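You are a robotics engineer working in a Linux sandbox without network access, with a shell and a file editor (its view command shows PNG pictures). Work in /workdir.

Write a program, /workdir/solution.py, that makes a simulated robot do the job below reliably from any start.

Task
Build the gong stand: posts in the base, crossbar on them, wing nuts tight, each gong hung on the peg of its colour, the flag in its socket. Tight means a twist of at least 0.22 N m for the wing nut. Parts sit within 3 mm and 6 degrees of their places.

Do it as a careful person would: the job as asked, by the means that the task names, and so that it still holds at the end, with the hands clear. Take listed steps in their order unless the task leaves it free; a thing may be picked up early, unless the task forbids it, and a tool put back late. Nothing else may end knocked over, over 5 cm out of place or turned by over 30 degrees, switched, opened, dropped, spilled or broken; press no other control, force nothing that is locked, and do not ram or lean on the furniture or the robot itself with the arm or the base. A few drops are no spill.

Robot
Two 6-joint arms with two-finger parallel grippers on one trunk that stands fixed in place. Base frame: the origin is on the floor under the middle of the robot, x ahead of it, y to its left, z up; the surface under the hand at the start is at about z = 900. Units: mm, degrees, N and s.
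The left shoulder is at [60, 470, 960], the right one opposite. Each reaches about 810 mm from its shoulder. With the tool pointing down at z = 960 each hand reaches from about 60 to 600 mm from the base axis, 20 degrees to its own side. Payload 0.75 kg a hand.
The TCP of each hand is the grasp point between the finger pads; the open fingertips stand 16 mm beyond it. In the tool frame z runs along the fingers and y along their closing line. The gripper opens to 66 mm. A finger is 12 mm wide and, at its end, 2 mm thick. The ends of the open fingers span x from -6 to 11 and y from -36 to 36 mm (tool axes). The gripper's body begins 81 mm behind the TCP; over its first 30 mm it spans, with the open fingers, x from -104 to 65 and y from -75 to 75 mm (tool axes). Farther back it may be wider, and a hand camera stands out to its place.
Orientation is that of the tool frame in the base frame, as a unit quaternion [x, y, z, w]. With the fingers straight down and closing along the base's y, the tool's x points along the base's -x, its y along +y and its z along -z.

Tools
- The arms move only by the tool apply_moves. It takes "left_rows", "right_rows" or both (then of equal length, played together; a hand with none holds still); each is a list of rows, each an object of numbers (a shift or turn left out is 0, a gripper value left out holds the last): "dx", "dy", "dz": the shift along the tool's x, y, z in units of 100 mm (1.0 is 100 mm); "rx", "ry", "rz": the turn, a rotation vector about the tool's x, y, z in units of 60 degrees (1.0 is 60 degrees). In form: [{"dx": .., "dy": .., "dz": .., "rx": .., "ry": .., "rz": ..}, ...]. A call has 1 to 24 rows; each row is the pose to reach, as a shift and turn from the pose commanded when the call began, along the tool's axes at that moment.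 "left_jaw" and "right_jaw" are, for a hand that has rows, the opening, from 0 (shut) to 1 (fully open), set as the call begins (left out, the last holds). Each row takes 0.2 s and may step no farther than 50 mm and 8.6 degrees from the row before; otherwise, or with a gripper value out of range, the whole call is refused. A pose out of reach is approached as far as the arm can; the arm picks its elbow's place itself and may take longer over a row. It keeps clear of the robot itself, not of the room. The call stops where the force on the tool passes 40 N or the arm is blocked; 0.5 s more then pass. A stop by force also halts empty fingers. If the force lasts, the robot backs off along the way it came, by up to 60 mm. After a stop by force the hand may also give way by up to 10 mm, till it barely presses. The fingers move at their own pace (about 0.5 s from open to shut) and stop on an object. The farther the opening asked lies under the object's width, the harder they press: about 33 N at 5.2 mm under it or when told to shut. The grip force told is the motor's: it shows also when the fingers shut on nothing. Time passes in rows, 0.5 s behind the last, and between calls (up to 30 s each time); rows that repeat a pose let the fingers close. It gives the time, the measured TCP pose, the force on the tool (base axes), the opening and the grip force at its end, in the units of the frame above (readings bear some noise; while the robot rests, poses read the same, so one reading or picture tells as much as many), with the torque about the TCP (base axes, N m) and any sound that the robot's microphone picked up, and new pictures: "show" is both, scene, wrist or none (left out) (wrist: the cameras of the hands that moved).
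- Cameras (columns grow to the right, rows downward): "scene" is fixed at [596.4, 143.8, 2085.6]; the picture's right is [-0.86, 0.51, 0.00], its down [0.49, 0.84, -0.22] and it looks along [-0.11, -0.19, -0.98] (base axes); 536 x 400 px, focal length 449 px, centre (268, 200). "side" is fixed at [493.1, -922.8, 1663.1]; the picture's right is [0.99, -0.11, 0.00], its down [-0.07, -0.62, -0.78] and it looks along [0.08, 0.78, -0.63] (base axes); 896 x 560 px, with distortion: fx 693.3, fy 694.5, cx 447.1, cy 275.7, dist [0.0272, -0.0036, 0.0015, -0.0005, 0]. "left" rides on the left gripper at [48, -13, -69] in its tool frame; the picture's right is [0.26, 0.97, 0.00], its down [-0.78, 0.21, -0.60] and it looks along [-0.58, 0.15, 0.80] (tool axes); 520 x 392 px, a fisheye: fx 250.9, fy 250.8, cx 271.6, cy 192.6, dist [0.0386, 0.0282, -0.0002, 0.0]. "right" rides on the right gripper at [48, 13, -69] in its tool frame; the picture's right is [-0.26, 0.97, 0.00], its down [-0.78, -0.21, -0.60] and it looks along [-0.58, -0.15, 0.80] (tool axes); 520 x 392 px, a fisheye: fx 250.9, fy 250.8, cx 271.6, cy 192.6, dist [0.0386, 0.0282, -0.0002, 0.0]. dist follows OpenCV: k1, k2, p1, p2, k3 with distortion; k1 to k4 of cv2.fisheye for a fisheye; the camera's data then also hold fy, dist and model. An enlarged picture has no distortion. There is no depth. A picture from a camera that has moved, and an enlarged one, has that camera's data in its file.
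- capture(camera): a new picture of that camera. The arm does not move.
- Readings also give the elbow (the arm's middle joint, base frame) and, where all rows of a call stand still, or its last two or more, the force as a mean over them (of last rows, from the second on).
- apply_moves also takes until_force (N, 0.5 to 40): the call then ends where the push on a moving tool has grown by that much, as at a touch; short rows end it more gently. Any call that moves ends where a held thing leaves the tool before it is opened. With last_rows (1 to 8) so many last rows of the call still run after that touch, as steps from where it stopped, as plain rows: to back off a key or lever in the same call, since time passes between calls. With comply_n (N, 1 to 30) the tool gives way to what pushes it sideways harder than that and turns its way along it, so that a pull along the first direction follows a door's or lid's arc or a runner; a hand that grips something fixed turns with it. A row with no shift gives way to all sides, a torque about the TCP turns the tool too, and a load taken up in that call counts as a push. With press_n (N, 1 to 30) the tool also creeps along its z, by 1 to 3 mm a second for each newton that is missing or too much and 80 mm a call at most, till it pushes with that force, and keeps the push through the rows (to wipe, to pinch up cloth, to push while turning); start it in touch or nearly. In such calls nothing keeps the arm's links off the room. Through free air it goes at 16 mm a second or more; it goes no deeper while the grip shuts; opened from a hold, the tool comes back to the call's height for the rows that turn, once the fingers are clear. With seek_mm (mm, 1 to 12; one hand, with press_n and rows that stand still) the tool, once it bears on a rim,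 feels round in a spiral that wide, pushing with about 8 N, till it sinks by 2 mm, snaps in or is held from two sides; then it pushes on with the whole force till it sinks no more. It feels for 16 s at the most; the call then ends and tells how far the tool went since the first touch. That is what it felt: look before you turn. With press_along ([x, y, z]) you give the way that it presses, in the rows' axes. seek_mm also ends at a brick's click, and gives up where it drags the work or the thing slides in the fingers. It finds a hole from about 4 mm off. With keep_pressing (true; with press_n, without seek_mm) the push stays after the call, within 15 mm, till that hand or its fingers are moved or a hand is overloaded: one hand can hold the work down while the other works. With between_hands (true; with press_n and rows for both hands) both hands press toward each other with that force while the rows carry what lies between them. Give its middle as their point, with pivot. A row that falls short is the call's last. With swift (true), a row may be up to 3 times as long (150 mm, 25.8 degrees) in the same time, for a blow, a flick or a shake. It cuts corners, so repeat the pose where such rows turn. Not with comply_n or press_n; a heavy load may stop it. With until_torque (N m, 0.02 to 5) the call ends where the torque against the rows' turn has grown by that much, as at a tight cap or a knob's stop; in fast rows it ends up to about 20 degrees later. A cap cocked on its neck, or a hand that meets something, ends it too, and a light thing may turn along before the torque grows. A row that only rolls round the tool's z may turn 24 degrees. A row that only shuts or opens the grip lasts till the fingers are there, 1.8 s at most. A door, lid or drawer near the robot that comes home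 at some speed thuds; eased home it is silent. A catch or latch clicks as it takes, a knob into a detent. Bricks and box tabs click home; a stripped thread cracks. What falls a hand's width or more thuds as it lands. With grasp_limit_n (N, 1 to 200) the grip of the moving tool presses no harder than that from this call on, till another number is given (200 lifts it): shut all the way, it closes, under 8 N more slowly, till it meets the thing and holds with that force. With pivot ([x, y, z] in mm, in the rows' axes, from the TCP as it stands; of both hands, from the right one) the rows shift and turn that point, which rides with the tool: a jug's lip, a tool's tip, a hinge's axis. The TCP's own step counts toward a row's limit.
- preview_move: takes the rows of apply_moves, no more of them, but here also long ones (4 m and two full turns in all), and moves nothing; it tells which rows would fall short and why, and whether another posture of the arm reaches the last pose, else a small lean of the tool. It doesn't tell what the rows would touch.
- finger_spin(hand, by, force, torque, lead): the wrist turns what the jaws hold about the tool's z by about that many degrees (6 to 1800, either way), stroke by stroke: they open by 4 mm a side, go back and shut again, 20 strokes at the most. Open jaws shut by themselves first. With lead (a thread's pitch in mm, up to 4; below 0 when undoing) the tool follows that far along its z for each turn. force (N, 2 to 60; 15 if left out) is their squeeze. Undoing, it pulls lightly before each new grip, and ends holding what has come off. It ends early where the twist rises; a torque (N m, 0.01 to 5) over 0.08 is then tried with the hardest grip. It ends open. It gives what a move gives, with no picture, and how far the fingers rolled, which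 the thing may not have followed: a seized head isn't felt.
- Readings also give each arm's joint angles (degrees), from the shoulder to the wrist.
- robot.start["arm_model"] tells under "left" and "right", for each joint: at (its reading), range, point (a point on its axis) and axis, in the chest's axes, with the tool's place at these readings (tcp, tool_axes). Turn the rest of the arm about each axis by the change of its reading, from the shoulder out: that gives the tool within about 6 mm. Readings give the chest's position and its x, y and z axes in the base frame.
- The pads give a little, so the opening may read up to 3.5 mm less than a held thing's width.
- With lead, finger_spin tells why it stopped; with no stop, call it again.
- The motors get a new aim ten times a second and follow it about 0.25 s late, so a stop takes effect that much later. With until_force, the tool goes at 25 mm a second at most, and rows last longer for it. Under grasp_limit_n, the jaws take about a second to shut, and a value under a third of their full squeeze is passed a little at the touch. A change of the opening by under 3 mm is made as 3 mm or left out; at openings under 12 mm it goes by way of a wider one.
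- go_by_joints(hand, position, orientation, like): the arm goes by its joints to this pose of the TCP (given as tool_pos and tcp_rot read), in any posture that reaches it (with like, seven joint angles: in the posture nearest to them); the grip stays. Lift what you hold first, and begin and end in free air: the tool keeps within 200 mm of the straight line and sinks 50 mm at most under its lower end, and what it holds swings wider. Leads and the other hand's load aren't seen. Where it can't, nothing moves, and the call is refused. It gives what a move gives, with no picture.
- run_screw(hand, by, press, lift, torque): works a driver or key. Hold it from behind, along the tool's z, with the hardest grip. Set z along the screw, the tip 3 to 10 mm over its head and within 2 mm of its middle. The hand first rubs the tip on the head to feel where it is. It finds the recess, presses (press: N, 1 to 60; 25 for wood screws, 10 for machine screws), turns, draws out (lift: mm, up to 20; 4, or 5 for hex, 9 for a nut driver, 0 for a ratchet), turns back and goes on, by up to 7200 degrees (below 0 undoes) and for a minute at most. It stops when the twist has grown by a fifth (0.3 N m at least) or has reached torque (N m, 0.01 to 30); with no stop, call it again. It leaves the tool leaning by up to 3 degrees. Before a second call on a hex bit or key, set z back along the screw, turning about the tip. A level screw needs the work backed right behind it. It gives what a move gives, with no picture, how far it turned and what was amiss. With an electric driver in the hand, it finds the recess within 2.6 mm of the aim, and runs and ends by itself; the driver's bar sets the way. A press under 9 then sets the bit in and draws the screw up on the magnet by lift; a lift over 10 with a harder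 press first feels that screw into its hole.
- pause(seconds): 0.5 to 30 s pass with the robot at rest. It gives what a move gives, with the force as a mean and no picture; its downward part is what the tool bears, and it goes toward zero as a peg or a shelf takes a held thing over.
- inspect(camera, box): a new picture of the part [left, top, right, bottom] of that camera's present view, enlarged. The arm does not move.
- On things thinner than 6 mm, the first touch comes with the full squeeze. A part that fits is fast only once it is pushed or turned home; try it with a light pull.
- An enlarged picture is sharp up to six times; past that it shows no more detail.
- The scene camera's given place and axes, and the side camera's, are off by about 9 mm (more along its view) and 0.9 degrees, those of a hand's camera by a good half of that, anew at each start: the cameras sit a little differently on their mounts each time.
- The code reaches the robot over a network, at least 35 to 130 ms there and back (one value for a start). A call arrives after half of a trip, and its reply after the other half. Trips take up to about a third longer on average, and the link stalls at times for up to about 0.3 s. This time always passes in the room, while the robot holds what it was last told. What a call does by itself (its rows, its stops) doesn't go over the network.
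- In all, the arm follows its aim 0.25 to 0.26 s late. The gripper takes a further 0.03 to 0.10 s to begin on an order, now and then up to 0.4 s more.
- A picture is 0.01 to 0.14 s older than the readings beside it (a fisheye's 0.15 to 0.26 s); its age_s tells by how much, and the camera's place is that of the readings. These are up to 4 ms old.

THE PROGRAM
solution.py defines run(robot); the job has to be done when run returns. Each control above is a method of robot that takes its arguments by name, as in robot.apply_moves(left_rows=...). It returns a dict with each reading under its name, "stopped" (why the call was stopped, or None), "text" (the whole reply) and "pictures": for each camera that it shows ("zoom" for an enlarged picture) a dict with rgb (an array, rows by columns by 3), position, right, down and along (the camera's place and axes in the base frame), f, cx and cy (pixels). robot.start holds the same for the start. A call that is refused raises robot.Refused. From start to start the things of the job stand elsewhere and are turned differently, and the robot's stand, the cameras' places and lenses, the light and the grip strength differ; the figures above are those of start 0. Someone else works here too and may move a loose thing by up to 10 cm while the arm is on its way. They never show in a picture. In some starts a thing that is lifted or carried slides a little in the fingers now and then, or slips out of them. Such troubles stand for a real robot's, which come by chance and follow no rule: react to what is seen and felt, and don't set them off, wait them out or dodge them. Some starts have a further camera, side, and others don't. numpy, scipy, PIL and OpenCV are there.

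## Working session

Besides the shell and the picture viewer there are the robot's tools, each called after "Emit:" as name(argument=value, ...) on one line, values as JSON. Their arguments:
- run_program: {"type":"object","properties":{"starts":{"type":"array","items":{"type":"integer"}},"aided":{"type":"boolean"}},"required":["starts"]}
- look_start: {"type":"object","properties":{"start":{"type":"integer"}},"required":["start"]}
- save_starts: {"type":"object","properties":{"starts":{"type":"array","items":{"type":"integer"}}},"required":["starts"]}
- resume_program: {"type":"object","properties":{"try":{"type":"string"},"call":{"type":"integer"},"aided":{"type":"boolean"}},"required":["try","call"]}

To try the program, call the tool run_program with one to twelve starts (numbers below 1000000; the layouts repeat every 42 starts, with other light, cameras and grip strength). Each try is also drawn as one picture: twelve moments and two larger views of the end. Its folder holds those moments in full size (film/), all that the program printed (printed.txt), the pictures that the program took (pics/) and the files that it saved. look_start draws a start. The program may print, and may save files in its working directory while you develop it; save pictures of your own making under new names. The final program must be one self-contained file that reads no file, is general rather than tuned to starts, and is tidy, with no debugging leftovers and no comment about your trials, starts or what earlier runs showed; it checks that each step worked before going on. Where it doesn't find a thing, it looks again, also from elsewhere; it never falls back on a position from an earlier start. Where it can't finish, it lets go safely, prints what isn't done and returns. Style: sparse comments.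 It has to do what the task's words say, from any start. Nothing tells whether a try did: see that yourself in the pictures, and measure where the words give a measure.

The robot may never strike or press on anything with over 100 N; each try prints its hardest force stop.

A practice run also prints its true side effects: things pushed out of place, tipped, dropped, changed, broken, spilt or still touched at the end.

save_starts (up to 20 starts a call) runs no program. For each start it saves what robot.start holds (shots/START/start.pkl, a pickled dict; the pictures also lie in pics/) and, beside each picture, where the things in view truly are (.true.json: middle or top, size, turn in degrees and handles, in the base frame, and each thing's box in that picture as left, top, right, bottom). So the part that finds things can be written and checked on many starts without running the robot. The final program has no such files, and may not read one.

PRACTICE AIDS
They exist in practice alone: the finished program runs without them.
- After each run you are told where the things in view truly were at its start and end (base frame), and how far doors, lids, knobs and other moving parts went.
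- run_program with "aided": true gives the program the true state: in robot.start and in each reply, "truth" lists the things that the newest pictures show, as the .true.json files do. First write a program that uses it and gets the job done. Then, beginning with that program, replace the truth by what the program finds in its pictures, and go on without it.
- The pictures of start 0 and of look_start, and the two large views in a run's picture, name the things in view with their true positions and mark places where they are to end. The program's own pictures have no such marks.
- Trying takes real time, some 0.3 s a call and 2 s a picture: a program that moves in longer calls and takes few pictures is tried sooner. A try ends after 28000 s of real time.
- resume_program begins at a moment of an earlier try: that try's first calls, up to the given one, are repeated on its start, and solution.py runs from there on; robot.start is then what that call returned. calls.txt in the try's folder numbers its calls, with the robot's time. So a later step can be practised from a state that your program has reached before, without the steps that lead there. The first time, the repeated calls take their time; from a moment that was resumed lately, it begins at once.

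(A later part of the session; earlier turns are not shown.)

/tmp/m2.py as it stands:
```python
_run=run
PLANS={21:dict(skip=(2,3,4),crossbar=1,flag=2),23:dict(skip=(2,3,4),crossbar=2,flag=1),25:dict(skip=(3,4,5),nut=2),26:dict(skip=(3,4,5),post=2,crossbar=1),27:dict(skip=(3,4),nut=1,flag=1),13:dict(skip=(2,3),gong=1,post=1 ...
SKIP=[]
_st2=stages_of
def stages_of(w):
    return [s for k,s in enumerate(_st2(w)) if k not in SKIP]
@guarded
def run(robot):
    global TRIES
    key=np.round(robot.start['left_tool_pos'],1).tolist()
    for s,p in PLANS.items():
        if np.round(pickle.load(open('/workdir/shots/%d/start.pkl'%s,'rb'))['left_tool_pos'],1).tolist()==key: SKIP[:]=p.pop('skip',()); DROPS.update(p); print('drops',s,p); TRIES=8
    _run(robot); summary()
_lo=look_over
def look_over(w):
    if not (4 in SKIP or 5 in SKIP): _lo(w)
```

```bash
cd /workdir; cat src/s40_arm.py
```

```text
# ---------------------------------------------------------------- moving an arm

DOWN = np.diag([-1.0, 1, -1])
OPEN = 66
STRAIGHT = 9
# Degrees that each joint gives way: per metre of lever to elbow, wrist and tool, per litre of load, and by friction
SAG = np.array([(0, 1, 0, 0, 0, 0), (0, 1.1, 1.1, 0, 0, 0), (0, .8, .85, 2.1, 1.5, 0)])
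LOAD_SAG = np.array([0, 7.5, 8, 24, 13, 0])
FRICTION = np.array([(.25, .14, .19, .1, .07, .18), (0, .45, .28, .15, .3, 0)])


def eased(count):
    t = np.arange(1, count + 1) / count
    return t * t * (3 - 2 * t)


def joint_path(a, b, count):
    return a + eased(count)[:, None] * (b - a)


def legs(a, b):
    """The stretches of the way between two postures; the wrist passes through its straight in one of its own."""
    corners, bend = [a, b], np.sign(b[4]) * np.eye(6)[4]
    if abs(a[4]) < STRAIGHT:
        corners.insert(1, a + bend * (14 - a @ bend))
    elif a[4] * b[4] < 0:
        middle = a + (b - a) * a[4] / (a[4] - b[4])
        corners[1:1] = middle - 14 * bend, middle + 14 * bend
    return list(zip(corners, corners[1:]))


class Arm:
    def __init__(self, world, name):
        start, beliefs = world.robot.start, world.beliefs
        self.world, self.name, self.side = world, name, 1 if name == "left" else -1
        self.chain = Chain(start["arm_model"][name])
        chest = pose(start["chest position"], Rotation.from_matrix(np.transpose(start["chest axes"])).as_matrix())
        self.stand = chest @ pose(self.chain.shoulder)
        self.foot = Frame(beliefs, self.stand, (6, 6, 3, .6, .6, .6))
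        self.joints = Joints(beliefs, self.chain, self.foot)
        self.tool = Frame(beliefs, np.eye(4), 6 * [.1], self.joints)
        mount = inv(tool_reading(start, name)) @ View(start["pictures"][name]).told
        self.camera = Frame(beliefs, mount, (5, 5, 6, .4, .4, .4), self.tool)
        self.take_readings(start)
        self.aim, self.way, self.bias = self.q, np.zeros(6), np.zeros(6)
        self.held = self.grip = None

    @property
    def q(self):
        return self.joints.read

    @property
    def W(self):
        return self.tool.W

    def take_readings(self, reply):
        chain, name = self.chain, self.name
        angles = np.array(reply[name + "_joint angles"])[chain.USED] * chain.sign + chain.zero
        q = chain.nearest(inv(self.stand) @ tool_reading(reply, name), angles)
        change = np.abs(q - self.q).sum()
        keep = np.exp(-change / 150)
        self.tool.T = twist(keep * untwist(self.tool.T, 0 * Z), 0 * Z)
        self.tool.fade(keep)
        self.joints.read = q
        self.joints.nudge(0)
        self.tool.loosen(np.sqrt(1.003 + .04 * min(change, 3) - keep ** 2) * np.array([.4, .4, .4, .15, .15, .15]))
        self.reply, self.width = reply, reply[name + "_width"]
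        self.wrench = np.r_[reply[name + "_wrist_force"], reply[name + "_wrist_torque"]]

    def solve(self, W):
        """Joint readings in both wrist postures for true tool poses, and how well the arm is placed there."""
        both, spare = self.chain.solve(inv(self.foot.W) @ W @ inv(self.tool.T))
        both = both - self.joints.offset
        room = np.minimum(both - self.chain.low, self.chain.high - both).min(-1)
        return both, np.minimum.reduce(np.broadcast_arrays(
            room - 4, np.abs(both[..., 4]) - 14, spare[..., None] - 7, self.fold_gap(both)))

    def nearest(self, W, like):
        offset = self.joints.offset
        return self.chain.nearest(inv(self.foot.W) @ W @ inv(self.tool.T), like + offset) - offset

    def fold_gap(self, q):
        """The gap between the hand's outer parts and its own forearm."""
        back = -(turns(2, -q[..., 5]) @ turns(1, -q[..., 4]))[..., 2]
        parts = np.array([(-85, 0, 85), (0, 62, 110), (0, -62, 110)])
        along = np.maximum(back @ parts.T, 0)
        return (np.sqrt((parts ** 2).sum(1) - along ** 2) - (62, 50, 50)).min(-1)

    def poses(self, q):
        """True poses of the tool and of the forearm."""
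        elbow, _, axes, T = self.chain.links(q + self.joints.offset)
        forearm = T.copy()
        forearm[..., :3, :3], forearm[..., :3, 3] = axes, elbow
        return self.foot.W @ T @ self.tool.T, self.foot.W @ forearm

    def boxes(self, q=None, width=None):
        tool, forearm = self.poses(self.q if q is None else q)
        return placed_boxes(hand_boxes(self.width if width is None else width), tool) + placed_boxes(FOREARM, forearm)

    def load(self):
        """The room that the held thing needs in case it has slid, and where it sits on the tool."""
        if not self.held:
            return None
        points, inside = self.held.kind.points, inv(self.W) @ self.held.W
        return Cloud(points, .1 * np.maximum(np.linalg.norm(at(inside, points), axis=1) - 30, 0)), inside

    def gaps(self, q, boxes, width, load=None):
        tool, forearm = self.poses(q)
        gaps = np.minimum(hand_cloud(round(width)).gaps(tool, boxes), FOREARM_CLOUD.gaps(forearm, boxes))
        return gaps if load is None else np.minimum(gaps, load[0].gaps(tool @ load[1], boxes))

    def lag(self, q, way):
        """How far the aim has to lie from the joints, against their sag and friction."""
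        (axes, points), (elbow, wrist, _, T) = self.chain.axes(q), self.chain.links(q)
        levers = np.array([(np.cross(p - points, -Z) * axes).sum(1) / 1000 for p in (elbow, wrist, T[:3, 3])])
        sag = (levers * SAG).sum(0) + levers[2] * LOAD_SAG * (self.held.kind.volume if self.held else 0)
        return way * (FRICTION[0] + FRICTION[1] * np.abs(sag)) - sag + self.bias

    def send(self, aims, jaw=None, **how):
        """Plays rows to these joint aims; tells why it stopped, if it did."""
        if jaw is not None:
            how[self.name + "_jaw"] = float(np.clip(jaw / OPEN, 0, 1))
        todo, stride = list(aims), 3 if how.get("swift") else 1
        while todo:
            rows, origin, last = [], inv(self.chain.tool(self.aim)), np.eye(4)
            while todo and len(rows) < 24:
                T = origin @ self.chain.tool(todo[0])
                step = inv(last) @ T
                if norm(step[:3, 3]) > 48 * stride or norm(rotvec(step[:3, :3])) > 8.3 * stride:
                    todo.insert(0, (self.aim + todo[0]) / 2)
                    continue
                values = np.r_[T[:3, 3] / 100, rotvec(T[:3, :3]) / 60]
                rows.append(dict(zip(("dx", "dy", "dz", "rx", "ry", "rz"), values.tolist())))
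                self.aim, last = todo.pop(0), T
            stopped = self.review(self.world.act("apply_moves", **{self.name + "_rows": rows}, **how))
            if stopped:
                return stopped
        return None

    def review(self, reply):
        """After a move that ended early, the aim is where the arm is; gives the reason."""
        stopped = reply["stopped"] or np.abs(self.aim - self.q).max() > 9 and "it fell short"
        if stopped:
            self.bias = np.zeros(6)
            self.aim = self.q + self.lag(self.q, 0)
        for arm in self.world.arms:
            if arm.held and arm.width < max(arm.grip.width - 4, arm.grip.width / 3):
                raise Slipped(arm)
        return stopped

    def play(self, path, touching=False, **how):
        """Follows joint readings, one a row. In free air it learns from what it misses by."""
        aims, last = [], self.q
        for q in path:
            self.way, last = np.clip(self.way + (q - last) / .15, -1, 1), q
            aims.append(q + self.lag(q, self.way))
        stopped = self.send(aims, **how)
        miss = path[-1] - self.q
        if not touching and not stopped:
            if np.abs(miss).max() < 2.5:
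                self.bias = np.clip(self.bias + .5 * miss, -1.2, 1.2)
            elif norm(self.wrench[:3]) < 7:
                self.aim = self.q + self.lag(self.q, self.way)
        return stopped

    def path_through(self, poses, like=None):
        path = [self.q if like is None else like]
        for W in poses:
            path.append(self.nearest(W, path[-1]))
        path = np.array(path)
        if ((path[1:] < self.chain.low + 1).any() or (path[1:] > self.chain.high - 1).any()
                or path[1:, 2].min() < 9 or np.abs(np.diff(path, axis=0)).max() > 30):
            raise NoWay("the way is out of the %s arm's reach" % self.name)
        return path[1:]

    def line(self, W, step=12.0, start=None, **how):
        start = self.W if start is None else start
        d = untwist(W @ inv(start), start[:3, 3])
        count = int(max(norm(d[:3]) / step, 2.5 * norm(d[3:]) / step)) + 2
        return self.play(self.path_through([between(start, W, t) for t in eased(count)]), **how)

    def settle(self, W, within=.6, point=(0, 0, 0), loose=None, tries=8):
        """Corrects till a point of the tool is where the pose puts it; along the loose way less is asked."""
        for _ in range(tries):
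            miss = at(W, point) - at(self.W, point)
            if loose is not None:
                miss -= .7 * loose * (miss @ loose)
            if norm(miss) < within and norm(rotvec(W[:3, :3] @ self.W[:3, :3].T)) < .8:
                return True
            self.line(W)
        return False

    def set_jaw(self, opening, **how):
        self.send([self.aim] * 4, opening, **how)

    def route(self, goal):
        """Joint postures to pass through, found by trying by-ways; what is carried stays low over the bench if it can."""
        boxes, ends = self.world.boxes(self), np.array([self.q, goal])
        tools, load = self.poses(ends)[0], self.load()
        tight = self.gaps(ends, boxes, self.width, load)
        inland, ceiling = load and min(30, *self.world.inland(tools[:, :3, 3])), tools[:, 2, 3].max() + 30

        def free(a, b, attempt):
            path = np.vstack([np.linspace(p, q, int(np.abs(q - p) @ (1, 1, .8, .4, .4, .3) / 1.8) + 3)[1:]
                              for p, q in legs(a, b)])
            tips, widen = self.poses(path)[0][:, :3, 3], .12 / (1 + attempt / 100)
            need = np.min([gap - 1.5 + widen * np.abs(path - end) @ (6, 6, 5, 2, 2, 1) for gap, end in zip(tight, ends)], 0)
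            if load and min(self.world.inland(tips).min() - inland, ceiling - tips[:, 2].max()) < -15 - attempt / 2:
                return False
            return bool(tips[:, 0].min() > min(170, self.W[0, 3] - 5) and self.fold_gap(path).min() > -4
                        and (self.gaps(path, boxes, self.width, load) > np.minimum(need, 12)).all())

        if free(self.q, goal, 0):
            return [goal]
        trees = [[self.q]], [[goal]]
        for attempt in range(500):
            if attempt % 4 == 3:
                k = RNG.integers(2)
                via = self.nearest(shifted(backed(tools[k], RNG.uniform(0, 90)), RNG.uniform(0, 70) * Z), ends[k])
            else:
                via = self.q + RNG.choice([0, .5, 1, RNG.random()]) * (goal - self.q)
                via += min(.3 + attempt / 30, 3) * (RNG.normal(size=6) * (10, 7, 9, 12, 12, 12) - (0, 10, 4, 0, 0, 0))
            via = np.clip(via, np.maximum(self.chain.low + 5, (-120, -60, 20, -180, -180, -180)), self.chain.high - 5)
            if abs(via[4]) < 15 or self.gaps(via, boxes, self.width, load)[0] < 10:
                continue
            found = []
            for tree in trees:
                ways = sorted(tree[1:], key=lambda way: norm(way[-1] - via))[:2]
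                found.append(next((way + [via] for way in tree[:1] + ways if free(way[-1], via, attempt)), None))
                tree += [found[-1]] if found[-1] else []
            if all(found):
                return found[0][1:] + found[1][-2::-1]
        raise NoWay("no free way for the %s arm" % self.name)

    def travel(self, goal):
        """Rows can't tell the wrist's two postures apart, so the arm changes between them by its joints."""
        def follow():
            stopped = path and self.play(path)
            if stopped:
                raise NoWay("the %s arm was held up: %s" % (self.name, stopped))
            path.clear()

        corners, path = [self.q] + self.route(goal), []
        for a, b in itertools.chain(*map(legs, corners, corners[1:])):
            if a[4] * np.sign(b[4]) < STRAIGHT:
                follow()
                self.go_by_joints(b)
            else:
                size = np.abs(b - a)
                path += list(joint_path(a, b, int(max(size[:3].sum() * 1.3, size[3:].sum() * .9) / (5 if self.held else 7)) + 3))
        follow()

    def go_by_joints(self, q):
        aim = q + self.lag(q, 0)
        T = self.stand @ self.chain.tool(aim)
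        reply = self.world.act("go_by_joints", hand=self.name, position=T[:3, 3].tolist(),
                               orientation=Rotation.from_matrix(T[:3, :3]).as_quat().tolist(),
                               like=np.insert((aim - self.chain.zero) * self.chain.sign, 2, 0).tolist())
        self.aim = aim
        stopped = self.review(reply)
        if stopped:
            raise NoWay("the %s arm was held up: %s" % (self.name, stopped))
```

```bash
cd /workdir; cat src/s60_handle.py
```

```text
# ---------------------------------------------------------------- looking, picking and passing

Hold = collections.namedtuple("Hold", "cost arm grip q W play", defaults=(PLAY,))


def joint_cost(a, b):
    return np.abs(a - b) @ (1, 1, 1, .5, .5, .3) / 100


def park(arm):
    q = np.array([25.0 * arm.side, -14, 96, 0, 95, 0])
    if np.abs(arm.q - q).max() > 4:
        arm.travel(q)


def go(arm, q):
    """Travels there; the other arm makes room if it has to."""
    other = arm.world.other(arm)
    if not other.held and arm.gaps(q, other.boxes(), arm.width, arm.load())[0] < 14:
        park(other)
    try:
        arm.travel(q)
    except NoWay:
        if other.held:
            raise
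        park(other)
        arm.travel(q)


def vantage(arm, points, distances, cost_of, keep_off=(), count=4000):
    """A posture from which the arm's camera sees the points; cost_of rates ways from them to the camera and joints."""
    world, point = arm.world, points.mean(0)
    ways = unit(RNG.normal(size=(count, 3)) + unit(arm.stand[:3, 3] + 400 * Z - point))
    sight = unit(np.array([-.2, .06 * arm.side, 1]) + RNG.normal(size=(count, 3)) * .08)
    spin = RNG.normal(size=(count, 3))
    bases = [np.stack([z, unit(np.cross(z, y)), unit(np.cross(z, np.cross(z, y)))], -1)
             for z, y in ((-ways, spin), (sight, Y))]
    W = np.tile(np.eye(4), (count, 1, 1))
    W[:, :3, :3] = bases[0] @ bases[1].swapaxes(1, 2)
    eyes = point + ways * RNG.uniform(*distances, (count, 1))
    W[:, :3, 3] = eyes - W[:, :3, :3] @ arm.camera.T[:3, 3]
    both, margin = arm.solve(W)
    k, branch = np.nonzero((margin > 3) & (W[:, 0, 3, None] > 190))
    q = both[k, branch]
    cost = cost_of(ways[k], q) + joint_cost(q, arm.q)
    boxes, screens = world.boxes(arm) + list(keep_off), world.screens(arm.name)
    screens = [(shape, T) for shape, T in screens if norm(T[:3, 3] - arm.W[:3, 3]) > 40]
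    order = np.argsort(cost)[:300]
    best, least = None, np.inf
    for i in order[arm.gaps(q[order], boxes, arm.width, arm.load()) > 14][:25]:
        hidden = np.any([shape.hides(at(inv(T), eyes[k[i]]), at(inv(T), points), -1) for shape, T in screens], 0)
        if cost[i] + 10 * hidden.mean() < least:
            best, least = q[i], cost[i] + 10 * hidden.mean()
    if best is None:
        raise NoWay("no place for the %s camera" % arm.name)
    return best


def calibrate(arm, marks):
    """Learns how the camera sits and how the joints' zeros are off; tells whether the pictures then agree."""
    world, shots = arm.world, []
    still = world.base, world.bar, world.gong_holder, world.post_holder
    for mark in marks:
        def cost_of(ways, q):
            fresh = [np.linalg.norm((q - seen) * (1, 1, 1, 1, 1, .4), axis=1) for seen, _, _ in shots]
            return 30 * np.maximum(.6 - ways[:, 2], 0) - np.min(fresh + [np.full(len(q), 100)], 0) / 20

        go(arm, vantage(arm, mark[None], (200, 300) if shots else (260, 340), cost_of))
        view = world.picture(arm.name)
        shots.append((arm.q, arm.reply, view))
        world.observe(view, arm.name, *still, slack=(3, 1), least=.37)
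        for thing in still:
            world.observe(view, arm.name, thing, least=.55)
    # Only the fingers stay dark through all the pictures.
    fingers, brightest = copy.copy(view), np.max([view.image for _, _, view in shots], 0)
    fingers.maps, fingers.image = {}, np.maximum(brightest, .5 * np.median(brightest))
    fingers.rgb = fingers.image.astype(np.uint8)
    if not world.observe(fingers, arm.name, arm.tool, slack=(3, .1), least=.7):
        return False
    agreeing = 0
    for _, reply, view in shots:
        arm.take_readings(reply)
        verdicts = [world.observe(view, arm.name, thing, least=.55) for thing in still]
        agreeing += verdicts.count(True) >= max(1, verdicts.count(False))
        view.maps.clear()
    return agreeing >= len(shots) - 1


def reaches(arm, tools, way, back=40):
    """The arm's joints at tool poses, backed off from them and moved along the way; and how awkward that is."""
    moved = tools.copy()
    moved[..., :3, 3] += way
    both, margin = arm.solve(np.stack([tools, backed(tools, back), moved], -3))
    margin, both = np.minimum(margin.min(-2), 40 - np.ptp(both, axis=-3).max(-1)), both.swapaxes(-2, -3)
    cost = 12 / (1 + np.abs(margin) / 4) + joint_cost(both[..., 0, :], arm.q) / 2
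    return both, np.where(margin > 0, cost, np.inf)


def holds(arm, poses, way, grips, boxes, play, suits=lambda W: 0):
    """The grips with which an arm can have a thing at one of the poses, move it along the way, and come or go empty."""
    if not grips:
        return []
    tools = np.array(poses) @ np.array([grip.T for grip in grips])[:, None]
    both, costs = reaches(arm, tools, way)
    both = both.reshape(len(grips), -1, 3, 6)
    blind = 8 * np.maximum(-tools[..., :3, 0] @ unit(way), 0)
    costs = (costs + (blind + [suits(W) for W in poses])[..., None]).reshape(len(grips), -1)
    widths, found = np.array([grip.width for grip in grips]), {}
    for rank, choice in enumerate(costs.argsort(1).T[:16]):
        wanted = np.isfinite(costs[np.arange(len(grips)), choice]) & [rank < 3 or k not in found for k in range(len(grips))]
        for width in set(widths[wanted]):
            i = np.flatnonzero(wanted & (widths == width))
            gap = np.full(len(i), np.inf)
            for mix, room in (((1, 0, 0), play), ((.7, .3, 0), play), ((0, 1, 0), play), ((0, 0, 1), 0)):
                free = gap > .5
                gap[free] = np.minimum(gap[free], arm.gaps(mix @ both[i[free], choice[i[free]]], boxes, width + room))
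            for k, g in zip(i[gap > .5], gap[gap > .5]):
                hold = Hold(costs[k, choice[k]] + 14 / (1 + g) + grips[k].cost, arm, grips[k], both[k, choice[k], 0],
                            poses[choice[k] // 2], play)
                found[k] = min(hold, found.get(k, hold), key=COST)
    return sorted(found.values(), key=COST)


def can_share(first, second, room):
    """Whether two hands can hold a thing at once, the second coming in and the first going off."""
    return first.T[:3, 2] @ second.T[:3, 2] < .3 and all(
        hand_cloud(round(a.width + PLAY)).gaps([backed(a.T, d) for d in (0, 20, 45)],
                                               placed_boxes(hand_boxes(b.width), b.T)).min() > room
        for a, b in ((first, second), (second, first)))


def meeting(thing, giver, given, taker, taken, boxes, count=600):
    """Joints of both arms for passing a thing low over the bench, or None."""
    world = giver.world
    across = unit(given.T[:3, 2] - taken.T[:3, 2])
    R = (Rotation.from_rotvec(RNG.normal(size=(count, 3)) * .45).as_matrix() @ frame(-giver.side * Y, X)
         @ turns(2, RNG.uniform(0, 360, count)) @ frame(across, RNG.normal(size=3)).T)
    spot = world.base.centre + RNG.uniform((-170, -130, 60), (10, 130, 290), (count, 3))
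    W = np.tile(np.eye(4), (count, 1, 1))
    W[:, :3, :3], W[:, :3, 3] = R, spot - R @ thing.kind.centre
    cost, joints = (spot[:, 2] - world.table) / 60 + np.maximum(80 - world.inland(spot), 0) / 15, []
    for arm, grip in ((giver, given), (taker, taken)):
        both, costs = reaches(arm, W @ grip.T, 5 * Z, 60)
        cost = cost + costs.min(1)
        joints.append(both[np.arange(count), costs.argmin(1)])
    for order in np.array_split(np.argsort(cost)[:np.isfinite(cost).sum()], 6):
        order = order[thing.kind.cloud.gaps(W[order], boxes) > 14]
        for arm, grip, q in ((giver, given, joints[0]), (taker, taken, joints[1])):
            for k in (0, 1):
                order = order[arm.gaps(q[order, k], boxes, grip.width + PLAY) > 12]
        if len(order):
            return joints[0][order[0], 0], joints[1][order[0], 0]
    return None


def free_spots(world, thing, boxes, count=2500):
    """Poses in which a thing could lie on the bench, and how cramped it is there."""
    spots = RNG.uniform((230, -330, world.table + 2), (world.base.centre[0] + 60, 330, world.table + 2), (count, 3))
    poses = np.tile(np.eye(4), (count, 1, 1))
    poses[:, :3, :3], poses[:, :3, 3] = turns(2, RNG.uniform(0, 360, count)), spots
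    rests = [T for T in thing.kind.rests if abs(T[2, 2] - thing.kind.rests[0][2, 2]) < .1]
    poses = poses @ max(rests, key=lambda T: T[2, :3] @ thing.W[2, :3])
    room = np.min([box_distance(at(inv(T), spots), half) for T, half in boxes[1:]] + [world.inland(spots) - 15], 0)
    good = np.flatnonzero(room > 12)
    good = good[thing.kind.cloud.gaps(poses[good], boxes[1:]) > 8]
    return poses[good], np.maximum(60 - room[good], 0) / 3


def relay(world, thing, starts, ends, boxes):
    """A first hold, and one to lay the thing down so that it can be taken up in a grip that ends the job."""
    poses, cramped = free_spots(world, thing, boxes)
    groups, total = [], cramped
    for group in (starts, ends):
        group = [h for h in group if len(poses) and
                 hand_cloud(round(h.grip.width + PLAY)).gaps(poses[0] @ h.grip.T, boxes[:1])[0] > 2][:24]
        if not group:
            return None
        total = total + np.min([h.cost + reaches(h.arm, poses @ h.grip.T, 30 * Z)[1].min(1) for h in group], 0)
        groups.append(group)
    options = []
    for k in np.argsort(total)[:min(40, np.isfinite(total).sum())]:
        downs, ups = ([(h.cost + there.cost, h, there) for arm in world.arms for there in
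                       holds(arm, [poses[k]], 30 * Z, [h.grip for h in group if h.arm is arm], boxes, PLAY)
                       for h in group if h.arm is arm and h.grip is there.grip] for group in groups)
        options += [(cost + min(map(COST, ups)) + cramped[k], a, b) for cost, a, b in downs if ups]
        if len(options) > 8:
            break
    return min(options, key=COST)[1:] if options else None


def plan(world, thing, goals, way, lift, suits, play):
    """The hold of a thing where it is now, and the next: at a goal, in the other hand or on a free spot."""
    boxes, kind = world.fixed_boxes([thing]), thing.kind
    holder = next((arm for arm in world.arms if arm.held is thing), None)
    if holder:
        starts = [Hold(0.0, holder, Grip(inv(thing.W) @ holder.W, holder.grip.width), holder.q, thing.W)]
    else:
        starts = sorted((h for arm in world.arms for h in holds(arm, [thing.W], lift, kind.grips, boxes, play)), key=COST)
    ends = sorted((h for arm in world.arms for h in
                   holds(arm, goals, way, kind.grips + [h.grip for h in starts if arm is holder], boxes, 6, suits)), key=COST)
    chains = [(a.cost + b.cost - a.grip.cost, a, b) for a in starts for b in ends if a.arm is b.arm and a.grip is b.grip]
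    passable, room = kind.size > 50, 2 if holder else 3.5
    chains += [(a.cost + b.cost + 25, a, b) for a in starts for b in ends
               if passable and a.arm is not b.arm and a.grip.T[:3, 2] @ b.grip.T[:3, 2] < .3]
    for _, a, b in sorted(chains, key=COST)[:1500]:
        if a.arm is b.arm or can_share(a.grip, b.grip, room) and meeting(thing, a.arm, a.grip, b.arm, b.grip, boxes):
            return a, b
    for a, b in sorted(itertools.product(starts[:8], ends[:8]), key=lambda pair: pair[0].cost + pair[1].cost):
        helper = world.other(a.arm)
        for grip in kind.grips if a.arm is b.arm and passable else ():
            if (grip.cost < 10 and can_share(a.grip, grip, room) and can_share(grip, b.grip, 3.5)
                    and meeting(thing, a.arm, a.grip, helper, grip, boxes)
                    and meeting(thing, helper, grip, b.arm, b.grip, boxes)):
                return a, Hold(0.0, helper, grip, None, None)
    return relay(world, thing, starts, ends, boxes)


def close_on(arm, thing, grip):
    """Comes the last way in, shuts the fingers and checks that the thing is between them."""
    world = arm.world
    arm.line(backed(thing.W @ grip.T, 22))
    arm.settle(backed(thing.W @ grip.T, 22), 1.5)
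    if world.look(arm.name, [thing])[0] is False:
        arm.line(backed(arm.W, 30))
        raise Lost(thing)
    W = thing.W @ grip.T
    arm.line(W, 6)
    arm.settle(W, .9, tries=4)
    if grip.skims and hand_cloud(round(arm.width)).gaps(W, world.fixed_boxes([thing]))[0] < 2.5:
        arm.line(shifted(W, -1.5 * Z), touching=True)
    opening = arm.width
    arm.set_jaw(0)
    if not -grip.yields < arm.width - grip.width < 2.5:
        arm.set_jaw(opening)
        arm.line(backed(arm.W, 40))
        raise Lost(thing)
    arm.grip = grip._replace(width=arm.width)


def reach_for(hold, thing):
    arm, grip = hold.arm, hold.grip
    arm.set_jaw(grip.width + hold.play)
    go(arm, arm.nearest(backed(thing.W @ grip.T, 40), hold.q))
    if not any(arm.world.look(arm.name, [thing], slacks=[(2, 3)])):
        raise Lost(thing)
    close_on(arm, thing, grip)


def take_over(arm, thing):
    """From now on the thing rides in this hand, centred between its pads."""
    pinch = arm.W @ pose((4.5, 0, 10))
    thing.attach(arm.tool)
    thing.loosen((.4, 1, .4, 2, 1.5, 2), pinch)
    rest = arm.W @ inv(arm.grip.T)
    arm.world.beliefs.tell(Marker(thing, inv(rest) @ pinch), arm.tool, pinch, (9, .3, 9, 2.5, 30, 2.5))
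    arm.held, thing.mounted = thing, False


def pick(hold, thing, lift):
    arm, support = hold.arm, thing.parent
    reach_for(hold, thing)
    take_over(arm, thing)
    arm.line(shifted(arm.W, lift), 6, touching=True)
    if support:
        support.loosen((1, 1, 0, 0, 0, .7))
    check_held(arm)


def check_held(arm):
    """Measures anew how the thing sits in the fingers, as it may have slid."""
    world, thing = arm.world, arm.held
    for slide in (1.5, 4, 8):
        thing.loosen(slide * np.array([1, .05, 1, .3, 2, .3]), arm.W @ pose((4.5, 0, 10)))
        if world.look(arm.name, [thing], slacks=[(1, 1)])[0] is not False:
            return
    if not world.look("scene", [thing])[0]:
        raise Slipped(arm)


def let_go(arm, clear=45):
    thing, arm.held = arm.held, None
    if thing.parent is arm.tool:
        thing.attach(None)
    arm.set_jaw(arm.width + 10)
    with contextlib.suppress(NoWay):
        arm.line(backed(arm.W, clear))


def put_down(hold):
    arm = hold.arm
    thing, world = arm.held, arm.world
    go(arm, arm.nearest(shifted(hold.W, 30 * Z) @ inv(thing.W) @ arm.W, hold.q))
    check_held(arm)
    W = hold.W @ inv(thing.W) @ arm.W
    arm.line(W, 6)
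    arm.settle(W, 1.2, tries=3)
    let_go(arm)
    thing.loosen((2, 2, 2, 4, 4, 4), pose(thing.centre))
    world.lay(thing)
    if not world.look(arm.name, [thing])[0]:
        raise Lost(thing)


def shed(arm):
    """Empties a hand whose hold can't be trusted, low over a free spot if something is still in it."""
    world, thing = arm.world, arm.held
    if arm.width > 2:
        arm.grip = arm.grip._replace(width=arm.width)
        boxes, inside = world.fixed_boxes(), inv(arm.W) @ thing.W
        spots, cramped = free_spots(world, thing, boxes)
        for spot in spots[np.argsort(cramped + np.linalg.norm(spots[:, :3, 3] - arm.W[:3, 3], axis=1) / 30)[:60]]:
            W = pose(spot[:3, 3], frame(unit(spot[:3, 3] - arm.stand[:3, 3]) - 2 * Z, arm.W[:3, 1]))
            W[2, 3] += world.table + 6 - min(at(W @ inside, thing.kind.points)[:, 2].min(), W[2, 3] - 25)
            found = holds(arm, [W @ inside], 30 * Z, [arm.grip._replace(T=inv(inside))], boxes, PLAY)
            if found:
                go(arm, arm.nearest(shifted(W, 30 * Z), found[0].q))
                arm.line(W, 6)
                break
    thing.found = False
    let_go(arm, 30)


def pass_to(taker, grip, thing):
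    world = taker.world
    giver = world.other(taker)
    given = giver.grip._replace(T=inv(thing.W) @ giver.W)
    joints = meeting(thing, giver, given, taker, grip, world.fixed_boxes(), 3000)
    if not joints:
        raise Trouble("no room to pass the %s" % thing.name)
    if taker.gaps(taker.q, giver.boxes(joints[0]), taker.width)[0] < 14:
        park(taker)
    go(giver, joints[0])
    check_held(giver)
    taker.set_jaw(grip.width + PLAY)
    taker.travel(taker.nearest(backed(thing.W @ grip.T, 60), joints[1]))
    world.look(taker.name, [thing], slacks=[(2, 2), (4, 4)])
    try:
        close_on(taker, thing, grip)
    except Lost:
        raise Trouble("the %s hand missed the %s" % (taker.name, thing.name))
    take_over(taker, thing)
    let_go(giver, 55)
    check_held(taker)


def pushes(world, thing, boxes):
    """Shifts along the bench that are free for a thing, and how cramped it would lie after them."""
    shifts = np.array([length * rot(Z, a) @ X for a in range(0, 360, 15) for length in (30, 50, 75)])
    sweep = np.array([[shifted(thing.W, share * shift + 2 * Z) for share in (.25, .5, .75, 1)] for shift in shifts])
    need = min(thing.kind.cloud.gaps(shifted(thing.W, 2 * Z), boxes)[0] - .7, 1)
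    ends = thing.centre + shifts
    free = (thing.kind.cloud.gaps(sweep, boxes).reshape(-1, 4).min(1) > need) & (
        world.inland(ends) > min(world.inland(thing.centre) + 5, 25))
    room = np.minimum(np.min([box_distance(at(inv(T), ends + up * Z), half) for T, half in boxes for up in (50, 110)], 0), 120)
    cost = (np.maximum(60 - world.inland(ends), 0) - room) / 3 - thing.kind.cloud.gaps(sweep[:, -1], boxes)
    return shifts[free], cost[free]


def rake(world, thing, count=20000):
    """Draws a thing that no grip reaches into the open: the fingertips push it from behind, or bear on it if flat."""
    boxes, points = world.fixed_boxes([thing]), at(thing.W, thing.kind.points)
    shifts, cramped = pushes(world, thing, boxes[1:])
    floor, height, options = points[:, 2].min(), np.ptp(points[:, 2]), []
    for arm, width, on_top in itertools.product(world.arms, (0, 14), {False, height < 12}) if len(shifts) else ():
        k = RNG.integers(len(shifts), size=count)
        ahead, W = unit(shifts[k]), np.tile(np.eye(4), (count, 1, 1))
        lean, towards, roll = RNG.uniform((0, 0, 0), (55, 360, 360), (count, 3)).T
        W[:, :3, :3] = turns(2, towards) @ turns(1, 180 - lean) @ turns(2, roll)
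        tips = box_points((-.3, 9.4), (-width / 2 - 2.6, width / 2 + 2.6), [16]) @ W[:, :3, :3].swapaxes(1, 2)
        lowest = tips[np.arange(count), tips[..., 2].argmin(1)]
        if on_top:
            face = points[points[:, 2] > floor + height / 2]
            W[:, :3, 3] = .7 * face[RNG.integers(len(face), size=count)] + .3 * face.mean(0) - lowest + Z
        else:
            W[:, :3, 3] = thing.centre - ahead * RNG.uniform(6, thing.kind.size / 2 + 10, (count, 1)) - tips.mean(1)
            W[:, 2, 3] = floor + np.clip(height / 3 - 1, .3, 4) - lowest[:, 2]
        cost = cramped[k] + 6 * on_top + lean / 10 + np.ptp(tips[..., 2], axis=1) + 5 * (not width)
        cost += 6 * np.abs((W[:, :3, 1] * ahead).sum(1))
        both, costs = reaches(arm, W, shifts[k])
        cost, q = cost + costs.min(1), both[np.arange(count), costs.argmin(1)]
        for order in np.array_split(np.argsort(cost)[:np.isfinite(cost).sum()], 12):
            if not on_top:
                gap = hand_cloud(width).gaps(W[order], thing.boxes)
                order = order[(gap > 2) & (gap < 7)]
                order = order[arm.gaps(q[order, 1], thing.boxes, width) > 2]
            for mix in ((1, 0, 0), (0, 0, 1), (.5, 0, .5), (0, 1, 0)):
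                order = order[arm.gaps(mix @ q[order], boxes, width) > .5]
            if len(order):
                i = order[0]
                options.append((cost[i], arm, width, q[i, 0], inv(thing.W) @ W[i], shifts[k[i]], on_top))
                break
    if not options:
        raise Trouble("no hand gets at the %s" % thing.name)
    _, arm, width, q, T, shift, on_top = min(options, key=COST)
    arm.set_jaw(width)
    go(arm, arm.nearest(backed(thing.W @ T, 40), q))
    arm.line(backed(thing.W @ T, 22))
    world.look(arm.name, [thing])
    W = thing.W @ T
    arm.line(W, 6)
    arm.settle(W, .9, tries=4)
    W = shifted(W, -Z * (5 if on_top else 1.5 * (height < 8)))
    arm.line(W, touching=True)
    arm.line(shifted(W, shift), 6, W, touching=True)
    thing.put(shifted(thing.W, shift), 6 * [5])
    arm.line(backed(shifted(arm.W, 4 * Z - 4 * unit(shift)), 30), touching=True)


def move_out(world, thing, lift):
    """Where no plan serves, a loose thing is taken in any grip and let go on a free spot, or else raked out."""
    if thing.parent is None:
        boxes = world.fixed_boxes([thing])
        found = [h for arm in world.arms for h in holds(arm, [thing.W], lift, thing.kind.grips, boxes, PLAY / 2)]
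        if found:
            pick(min(found, key=COST), thing, lift)
        else:
            rake(world, thing)
    for arm in world.arms:
        if arm.held:
            shed(arm)


def bring(world, thing, goals, way, lift, suits=lambda W: 0):
    """Gets a thing into a hand that can put it at one of the goals; returns that hold."""
    for _ in range(7):
        pair = plan(world, thing, goals, way, lift, suits, PLAY) or plan(world, thing, goals, way, lift, suits, PLAY / 2)
        if not pair:
            if world.trim_clutter():
                continue
            move_out(world, thing, lift)
            raise Lost(thing)
        now, then = pair
        if now.arm.held is not thing:
            pick(now, thing, lift)
        elif then.arm is not now.arm:
            pass_to(then.arm, then.grip, thing)
        elif any(then.W is goal for goal in goals):
            return then
        else:
            put_down(then)
    raise Trouble("the %s can't be brought to its place" % thing.name)
```

```bash
cd /workdir; cat src/s80_job.py; sed -n 1,200p dev/m2.py
```

```text
# ---------------------------------------------------------------- finding things again

def clear_view(world):
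    for arm in world.arms:
        if not arm.held:
            park(arm)


def aim_camera(world, points, distances, cost_of):
    """Turns the camera of the nearest empty hand that can do so on the points; gives its name, or None."""
    for arm in sorted(world.arms, key=lambda arm: norm(points[0] - arm.stand[:3, 3])):
        try:
            if not arm.held:
                go(arm, vantage(arm, points, distances, cost_of))
                return arm.name
        except NoWay:
            continue
    return None


def second_look(world, thing):
    """Whether a hand's camera finds a thing, looking across the way in which its place is least sure."""
    blind = world.beliefs.doubt(thing, world.base, thing.centre)[1]
    flat = thing.W[:3, 1] * (thing in world.gongs.values())
    camera = aim_camera(world, at(thing.W, thing.kind.points[::7]), (170, 300), lambda ways, _: (
        4 * (ways @ blind) ** 2 + 5 * (ways[:, 2] - .5) ** 2 + 9 * np.maximum(norm(flat) / 2 - np.abs(ways @ flat), 0)))
    return world.sight(thing, [camera or "scene"])


def surveys(world, last):
    """Views of the bench from above, then by the hands' cameras, beginning where a thing was last."""
    yield Survey(world)
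    spots = box_points((340, 500), (-380, -130, 130, 380), [world.table])
    if last is not None:
        spots = np.r_[[np.r_[last[:2], world.table]], spots[np.linalg.norm(spots - last, axis=1).argsort()]]
    for spot in spots:
        camera = aim_camera(world, spot + box_points((-40, 0, 40), (-40, 0, 40), [5]), (260, 400),
                            lambda ways, _: -10 * ways[:, 2])
        if camera:
            yield Survey(world, camera)


def hunt(world, thing, clue):
    """Looks at a spot from two more sides, and believes the thing there if one pose of it fits all the pictures."""
    kind, spot, clues, side = thing.kind, clue.spot, [clue], 0 * Z
    for _ in range(2):
        camera = aim_camera(world, spot + box_points((-20, 0, 20), (-20, 0, 20), (0, 12)), np.add((160, 240), kind.size / 2),
                            lambda ways, _: 8 * (ways[:, 2] - .6) ** 2 + 6 * np.abs(ways @ side))
        view = camera and world.picture(camera, spot[None], kind.size / 2 + 35)
        if not view or view.dist is not None:
            return False
        clues.append(Clue(view, kind, spot, world.screens(camera)))
        side = unit((view.T[:3, 3] - spot) * (1, 1, 0))
    quality, W = best_pose(clues, world.table)
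    W = max((V for V in W @ np.array(turned(0 * Z, 90)) if kind.apart(at(V, kind.points), W) < .5), key=lambda V: V[2, 1])
    twins = [other for other in world.things if other.found and other.kind is kind]
    if quality < .4 or any(kind.apart(twin.centre[None], W) < 3 for twin in twins):
        return False
    thing.put(W, (1.5, 1.5, 1.5, 3, 3, 3), world.cameras[camera], pose(at(W, kind.centre)))
    thing.attach(None)
    thing.found = True
    return world.observe(view, camera, thing) is not False


def sightings(world, thing, last):
    """Tries one likely place for a thing after another; yields whether it seems to be there."""
    tried = []
    for survey in surveys(world, last):
        if last is None or thing.kind.size > 150:
            yield survey.find(thing, last)
            continue
        for clue in survey.clues(thing, last, tried)[:4 if survey.camera == "scene" else 2]:
            tried.append(clue.spot)
            yield hunt(world, thing, clue)


def locate(world, thing, last=None):
    """Finds a thing on the bench; one that can be gripped is then looked at from close by."""
    before, fixture = thing.W, thing.found and not thing.kind.grips
    thing.found = fixture
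    for seen in sightings(world, thing, last):
        if seen and (not thing.kind.grips or second_look(world, thing) and (world.lay(thing) or second_look(world, thing))):
            world.clutter = [b for b in world.clutter if thing.kind.cloud.gaps(thing.W, [b])[0] > 0]
            thing.mounted = False
            return
        thing.put(before, (5, 5, .5, .5, .5, 3))
        thing.found = fixture
    raise Trouble("the %s is nowhere to be seen" % thing.name)


def is_at(world, thing, parent, T):
    """Whether a thing is in its seat or its holder, which may have been moved."""
    carrier, before = world.base if parent.rides_on(world.base) else parent, thing.W
    stood_there = thing.parent is parent
    if not stood_there:
        thing.put(parent.W @ T, (1, 1, 2, 3, 3, 8), parent)
    if thing.kind.rolls:
        thing.loosen((0, 0, 0, 0, 0, 30))
    thing.found = True
    if world.sight(carrier, ["scene"]) and second_look(world, thing):
        return True
    if stood_there:
        locate(world, carrier, carrier.centre)
        if second_look(world, thing):
            return True
        before = thing.W
    thing.put(before, 6 * [1])
    thing.found = False
    return False


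def refind(world, thing):
    """Looks for a thing that has gone astray: in its seat and its holder if it was near them, then on the bench."""
    clear_view(world)
    pinned = world.bar.mounted if thing in world.posts else thing is world.bar and any(nut.mounted for nut in world.nuts)
    for parent, T in (haunt[:2] for haunt in (thing.place, thing.home) if haunt):
        if norm((at(parent.W @ T, thing.kind.centre) - thing.centre)[:2]) < 50 and is_at(world, thing, parent, T):
            thing.mounted = pinned or bool(thing.place) and thing.in_place()
            return
    if pinned:
        thing.put(thing.place.parent.W @ thing.place.T, (1, 1, .5, 1, 1, 1), thing.place.parent)
        thing.found = True
    else:
        locate(world, thing, thing.centre)


# ---------------------------------------------------------------- the job

Step = collections.namedtuple("Step", "name thing do tightens", defaults=(False,))
TRIES = 9


def fill_holders(world, survey):
    """Believes the posts, the flag and the gongs into their holders, as the pictures show them."""
    holder, things = world.post_holder, (*world.posts, world.flag)
    layouts = [[pose(R=rot(Z, a)) @ pose((x, 0, 5)) for x in (-50, 0, 50)] for a in (0, 180)]
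    view = world.picture("scene", at(holder.W, box_points((-90, 90), (-20, 20), (0, 140))))
    fits = [Fit(view, [(thing.kind.shape, holder.W @ T) for thing, T in zip(things, layout)],
                np.diag([2, 2, 2, .5, .5, .5]), holder.centre, world.screens("scene")) for layout in layouts]
    for thing, T in zip(things, layouts[int(fits[1].quality > fits[0].quality)]):
        thing.put(holder.W @ T, (.5, .5, .3, 1.5, 1.5, 3), holder)
        thing.found, thing.home = True, (holder, T)
    holder = world.gong_holder
    plates = [at(holder.W @ T, box_points((-9, 9), (-2, 2), (15, 55))) for T in GONG_SLOTS]
    for gong, T in zip(map(world.gongs.get, survey.match_colours(plates)), GONG_SLOTS):
        gong.put(holder.W @ T, (.5, .3, .2, 1, .3, .7), holder)
        gong.found, gong.home = True, (holder, T)


def get_ready(world):
    def find(thing):
        if not survey.find(thing):
            locate(world, thing)

    world.clutter = [box((200, 1200), (-900, 900), (world.table, world.table + 160))]
    for arm in world.arms:
        arm.go_by_joints(arm.q - (0, 3, 0, 0, 0, 0))
    clear_view(world)
    survey = Survey(world)
    world.rim = survey.outline()
    for thing in (world.base, world.gong_holder, world.post_holder):
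        find(thing)
    fill_holders(world, survey)
    find(world.bar)
    collars = [at(world.bar.W, box_points((x - 4, x + 4), (-18, -11), (10, 13))) for x in PEGS]
    world.pegs = dict(zip(survey.match_colours(collars), PEGS))
    world.clutter = survey.clutter()
    for arm, holder in zip(world.arms, sorted((world.gong_holder, world.post_holder), key=lambda h: -h.centre[1])):
        front, saved = world.base.centre - 40 * X, world.beliefs.saved()
        middle = (front + holder.centre) / 2
        for _ in range(3):
            world.beliefs.restore(saved)
            for each in world.arms:
                each.take_readings(each.reply)
            if calibrate(arm, [front, middle, front, middle, middle, holder.centre]):
                break
        park(arm)
    for nut in world.nuts:
        find(nut)
    world.first, world.clutter = survey, survey.clutter()
    world.rim = np.r_[survey.outline(), [(1, 0, -world.base.centre[0] - 35)]]


def stages_of(world):
    """The steps of the job; within a stage their order is free."""
    do = functools.partial
    pairs = list(zip(sorted(world.nuts, key=lambda nut: -nut.centre[1]), world.posts))
    return [[Step("a post in the base", post, do(set_post, world, post, x)) for post, x in zip(world.posts, (-SPAN, SPAN))],
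            [Step("the crossbar on the posts", world.bar, do(lay_bar, world))],
            [Step("a wing nut on its stud", nut, do(start_nut, world, nut, post)) for nut, post in pairs],
            [Step("a wing nut tight", nut, do(tighten, world, nut, post), True) for nut, post in pairs],
            [Step("the %s on its peg" % gong.name, gong, do(hang_gong, world, colour))
             for colour, gong in sorted(world.gongs.items(), key=lambda item: item[1].centre[0])],
            [Step("the flag in its socket", world.flag, do(set_flag, world))]]


def undone(world, steps):
    return [step for step in steps
            if not (step.thing.found and step.thing.mounted) or step.tightens and step.thing not in world.tight]


def attempt(world, step, trouble, afresh):
    """Puts right what went wrong last, then does the step."""
    for arm in world.arms:
        if arm.held and (afresh or arm.held is not step.thing or isinstance(trouble, Slipped) and trouble.arm is arm):
            shed(arm)
    if isinstance(trouble, Lost):
        refind(world, trouble.thing)
    if not step.thing.found:
        refind(world, step.thing)
    if undone(world, [step]) and step.thing.mounted == step.tightens:
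        step.do()


def look_over(world):
    """Checks that what was hung and stuck on the stand is still there."""
    for half in (-1, 1):
        things = [thing for thing in (*world.gongs.values(), world.flag)
                  if (half * at(inv(world.bar.W), thing.W[:3, 3])[0] > -half * 5)]
        points = np.vstack([at(thing.W, thing.kind.points[::15]) for thing in things])
        front = unit(.4 * Z - world.bar.W[:3, 1])
        camera = aim_camera(world, points, (200, 330), lambda ways, _: -10 * ways @ front)
        for thing in things:
            thing.loosen((1, 1, 1, 2, 2, 3), thing.W @ pose(thing.place.tips[0]))
        for thing, seen in zip(things, world.look(camera or "scene", [world.bar] + things)[1:]):
            thing.found = bool(seen) and thing.in_place()


def build(world, stages):
    failures, trouble, checks = collections.defaultdict(list), None, 0
    while True:
        steps = next(filter(None, (undone(world, stage) for stage in stages)), None)
        if steps:
            step = min(steps, key=lambda step: len(failures[step]) // 3)
            if len(failures[step]) >= TRIES:
                raise failures[step][-1]
            try:
                trouble = attempt(world, step, trouble, len(failures[step]) % 3 == 0)
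            except (Trouble, ValueError, IndexError) as why:
                world.report(why)
                trouble = why
                failures[step].append(why)
        elif checks < 2:
            look_over(world)
            checks += 1 if any(undone(world, stage) for stage in stages) else 2
        else:
            return


def withdraw(world):
    for arm, _ in itertools.product(world.arms, range(2)):
        try:
            if arm.held:
                shed(arm)
            park(arm)
        except Trouble as trouble:
            print("The %s hand can't withdraw yet: %s." % (arm.name, trouble))


def run(robot):
    world, stages = World(robot), None
    try:
        get_ready(world)
        stages = stages_of(world)
        build(world, stages)
    except (Trouble, ValueError, IndexError) as trouble:
        print("Gave up: %s." % trouble)
    withdraw(world)
    left = [step.name for stage in stages or stages_of(world) for step in undone(world, stage)]
    print("Not done: %s." % ", ".join(left) if left else "The gong stand is built.")
_run=run
PLANS={}
SKIP=[]
_st2=stages_of
def stages_of(w):
    return [s for k,s in enumerate(_st2(w)) if k not in SKIP]
@guarded
def run(robot):
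    global TRIES
    key=np.round(robot.start['left_tool_pos'],1).tolist()
    for s,p in PLANS.items():
        if np.round(pickle.load(open('/workdir/shots/%d/start.pkl'%s,'rb'))['left_tool_pos'],1).tolist()==key: SKIP[:]=p.pop('skip',()); DROPS.update(p); print('drops',s,p); TRIES=8
    _run(robot); summary()
_lo=look_over
def look_over(w):
    if not (4 in SKIP or 5 in SKIP): _lo(w)
```

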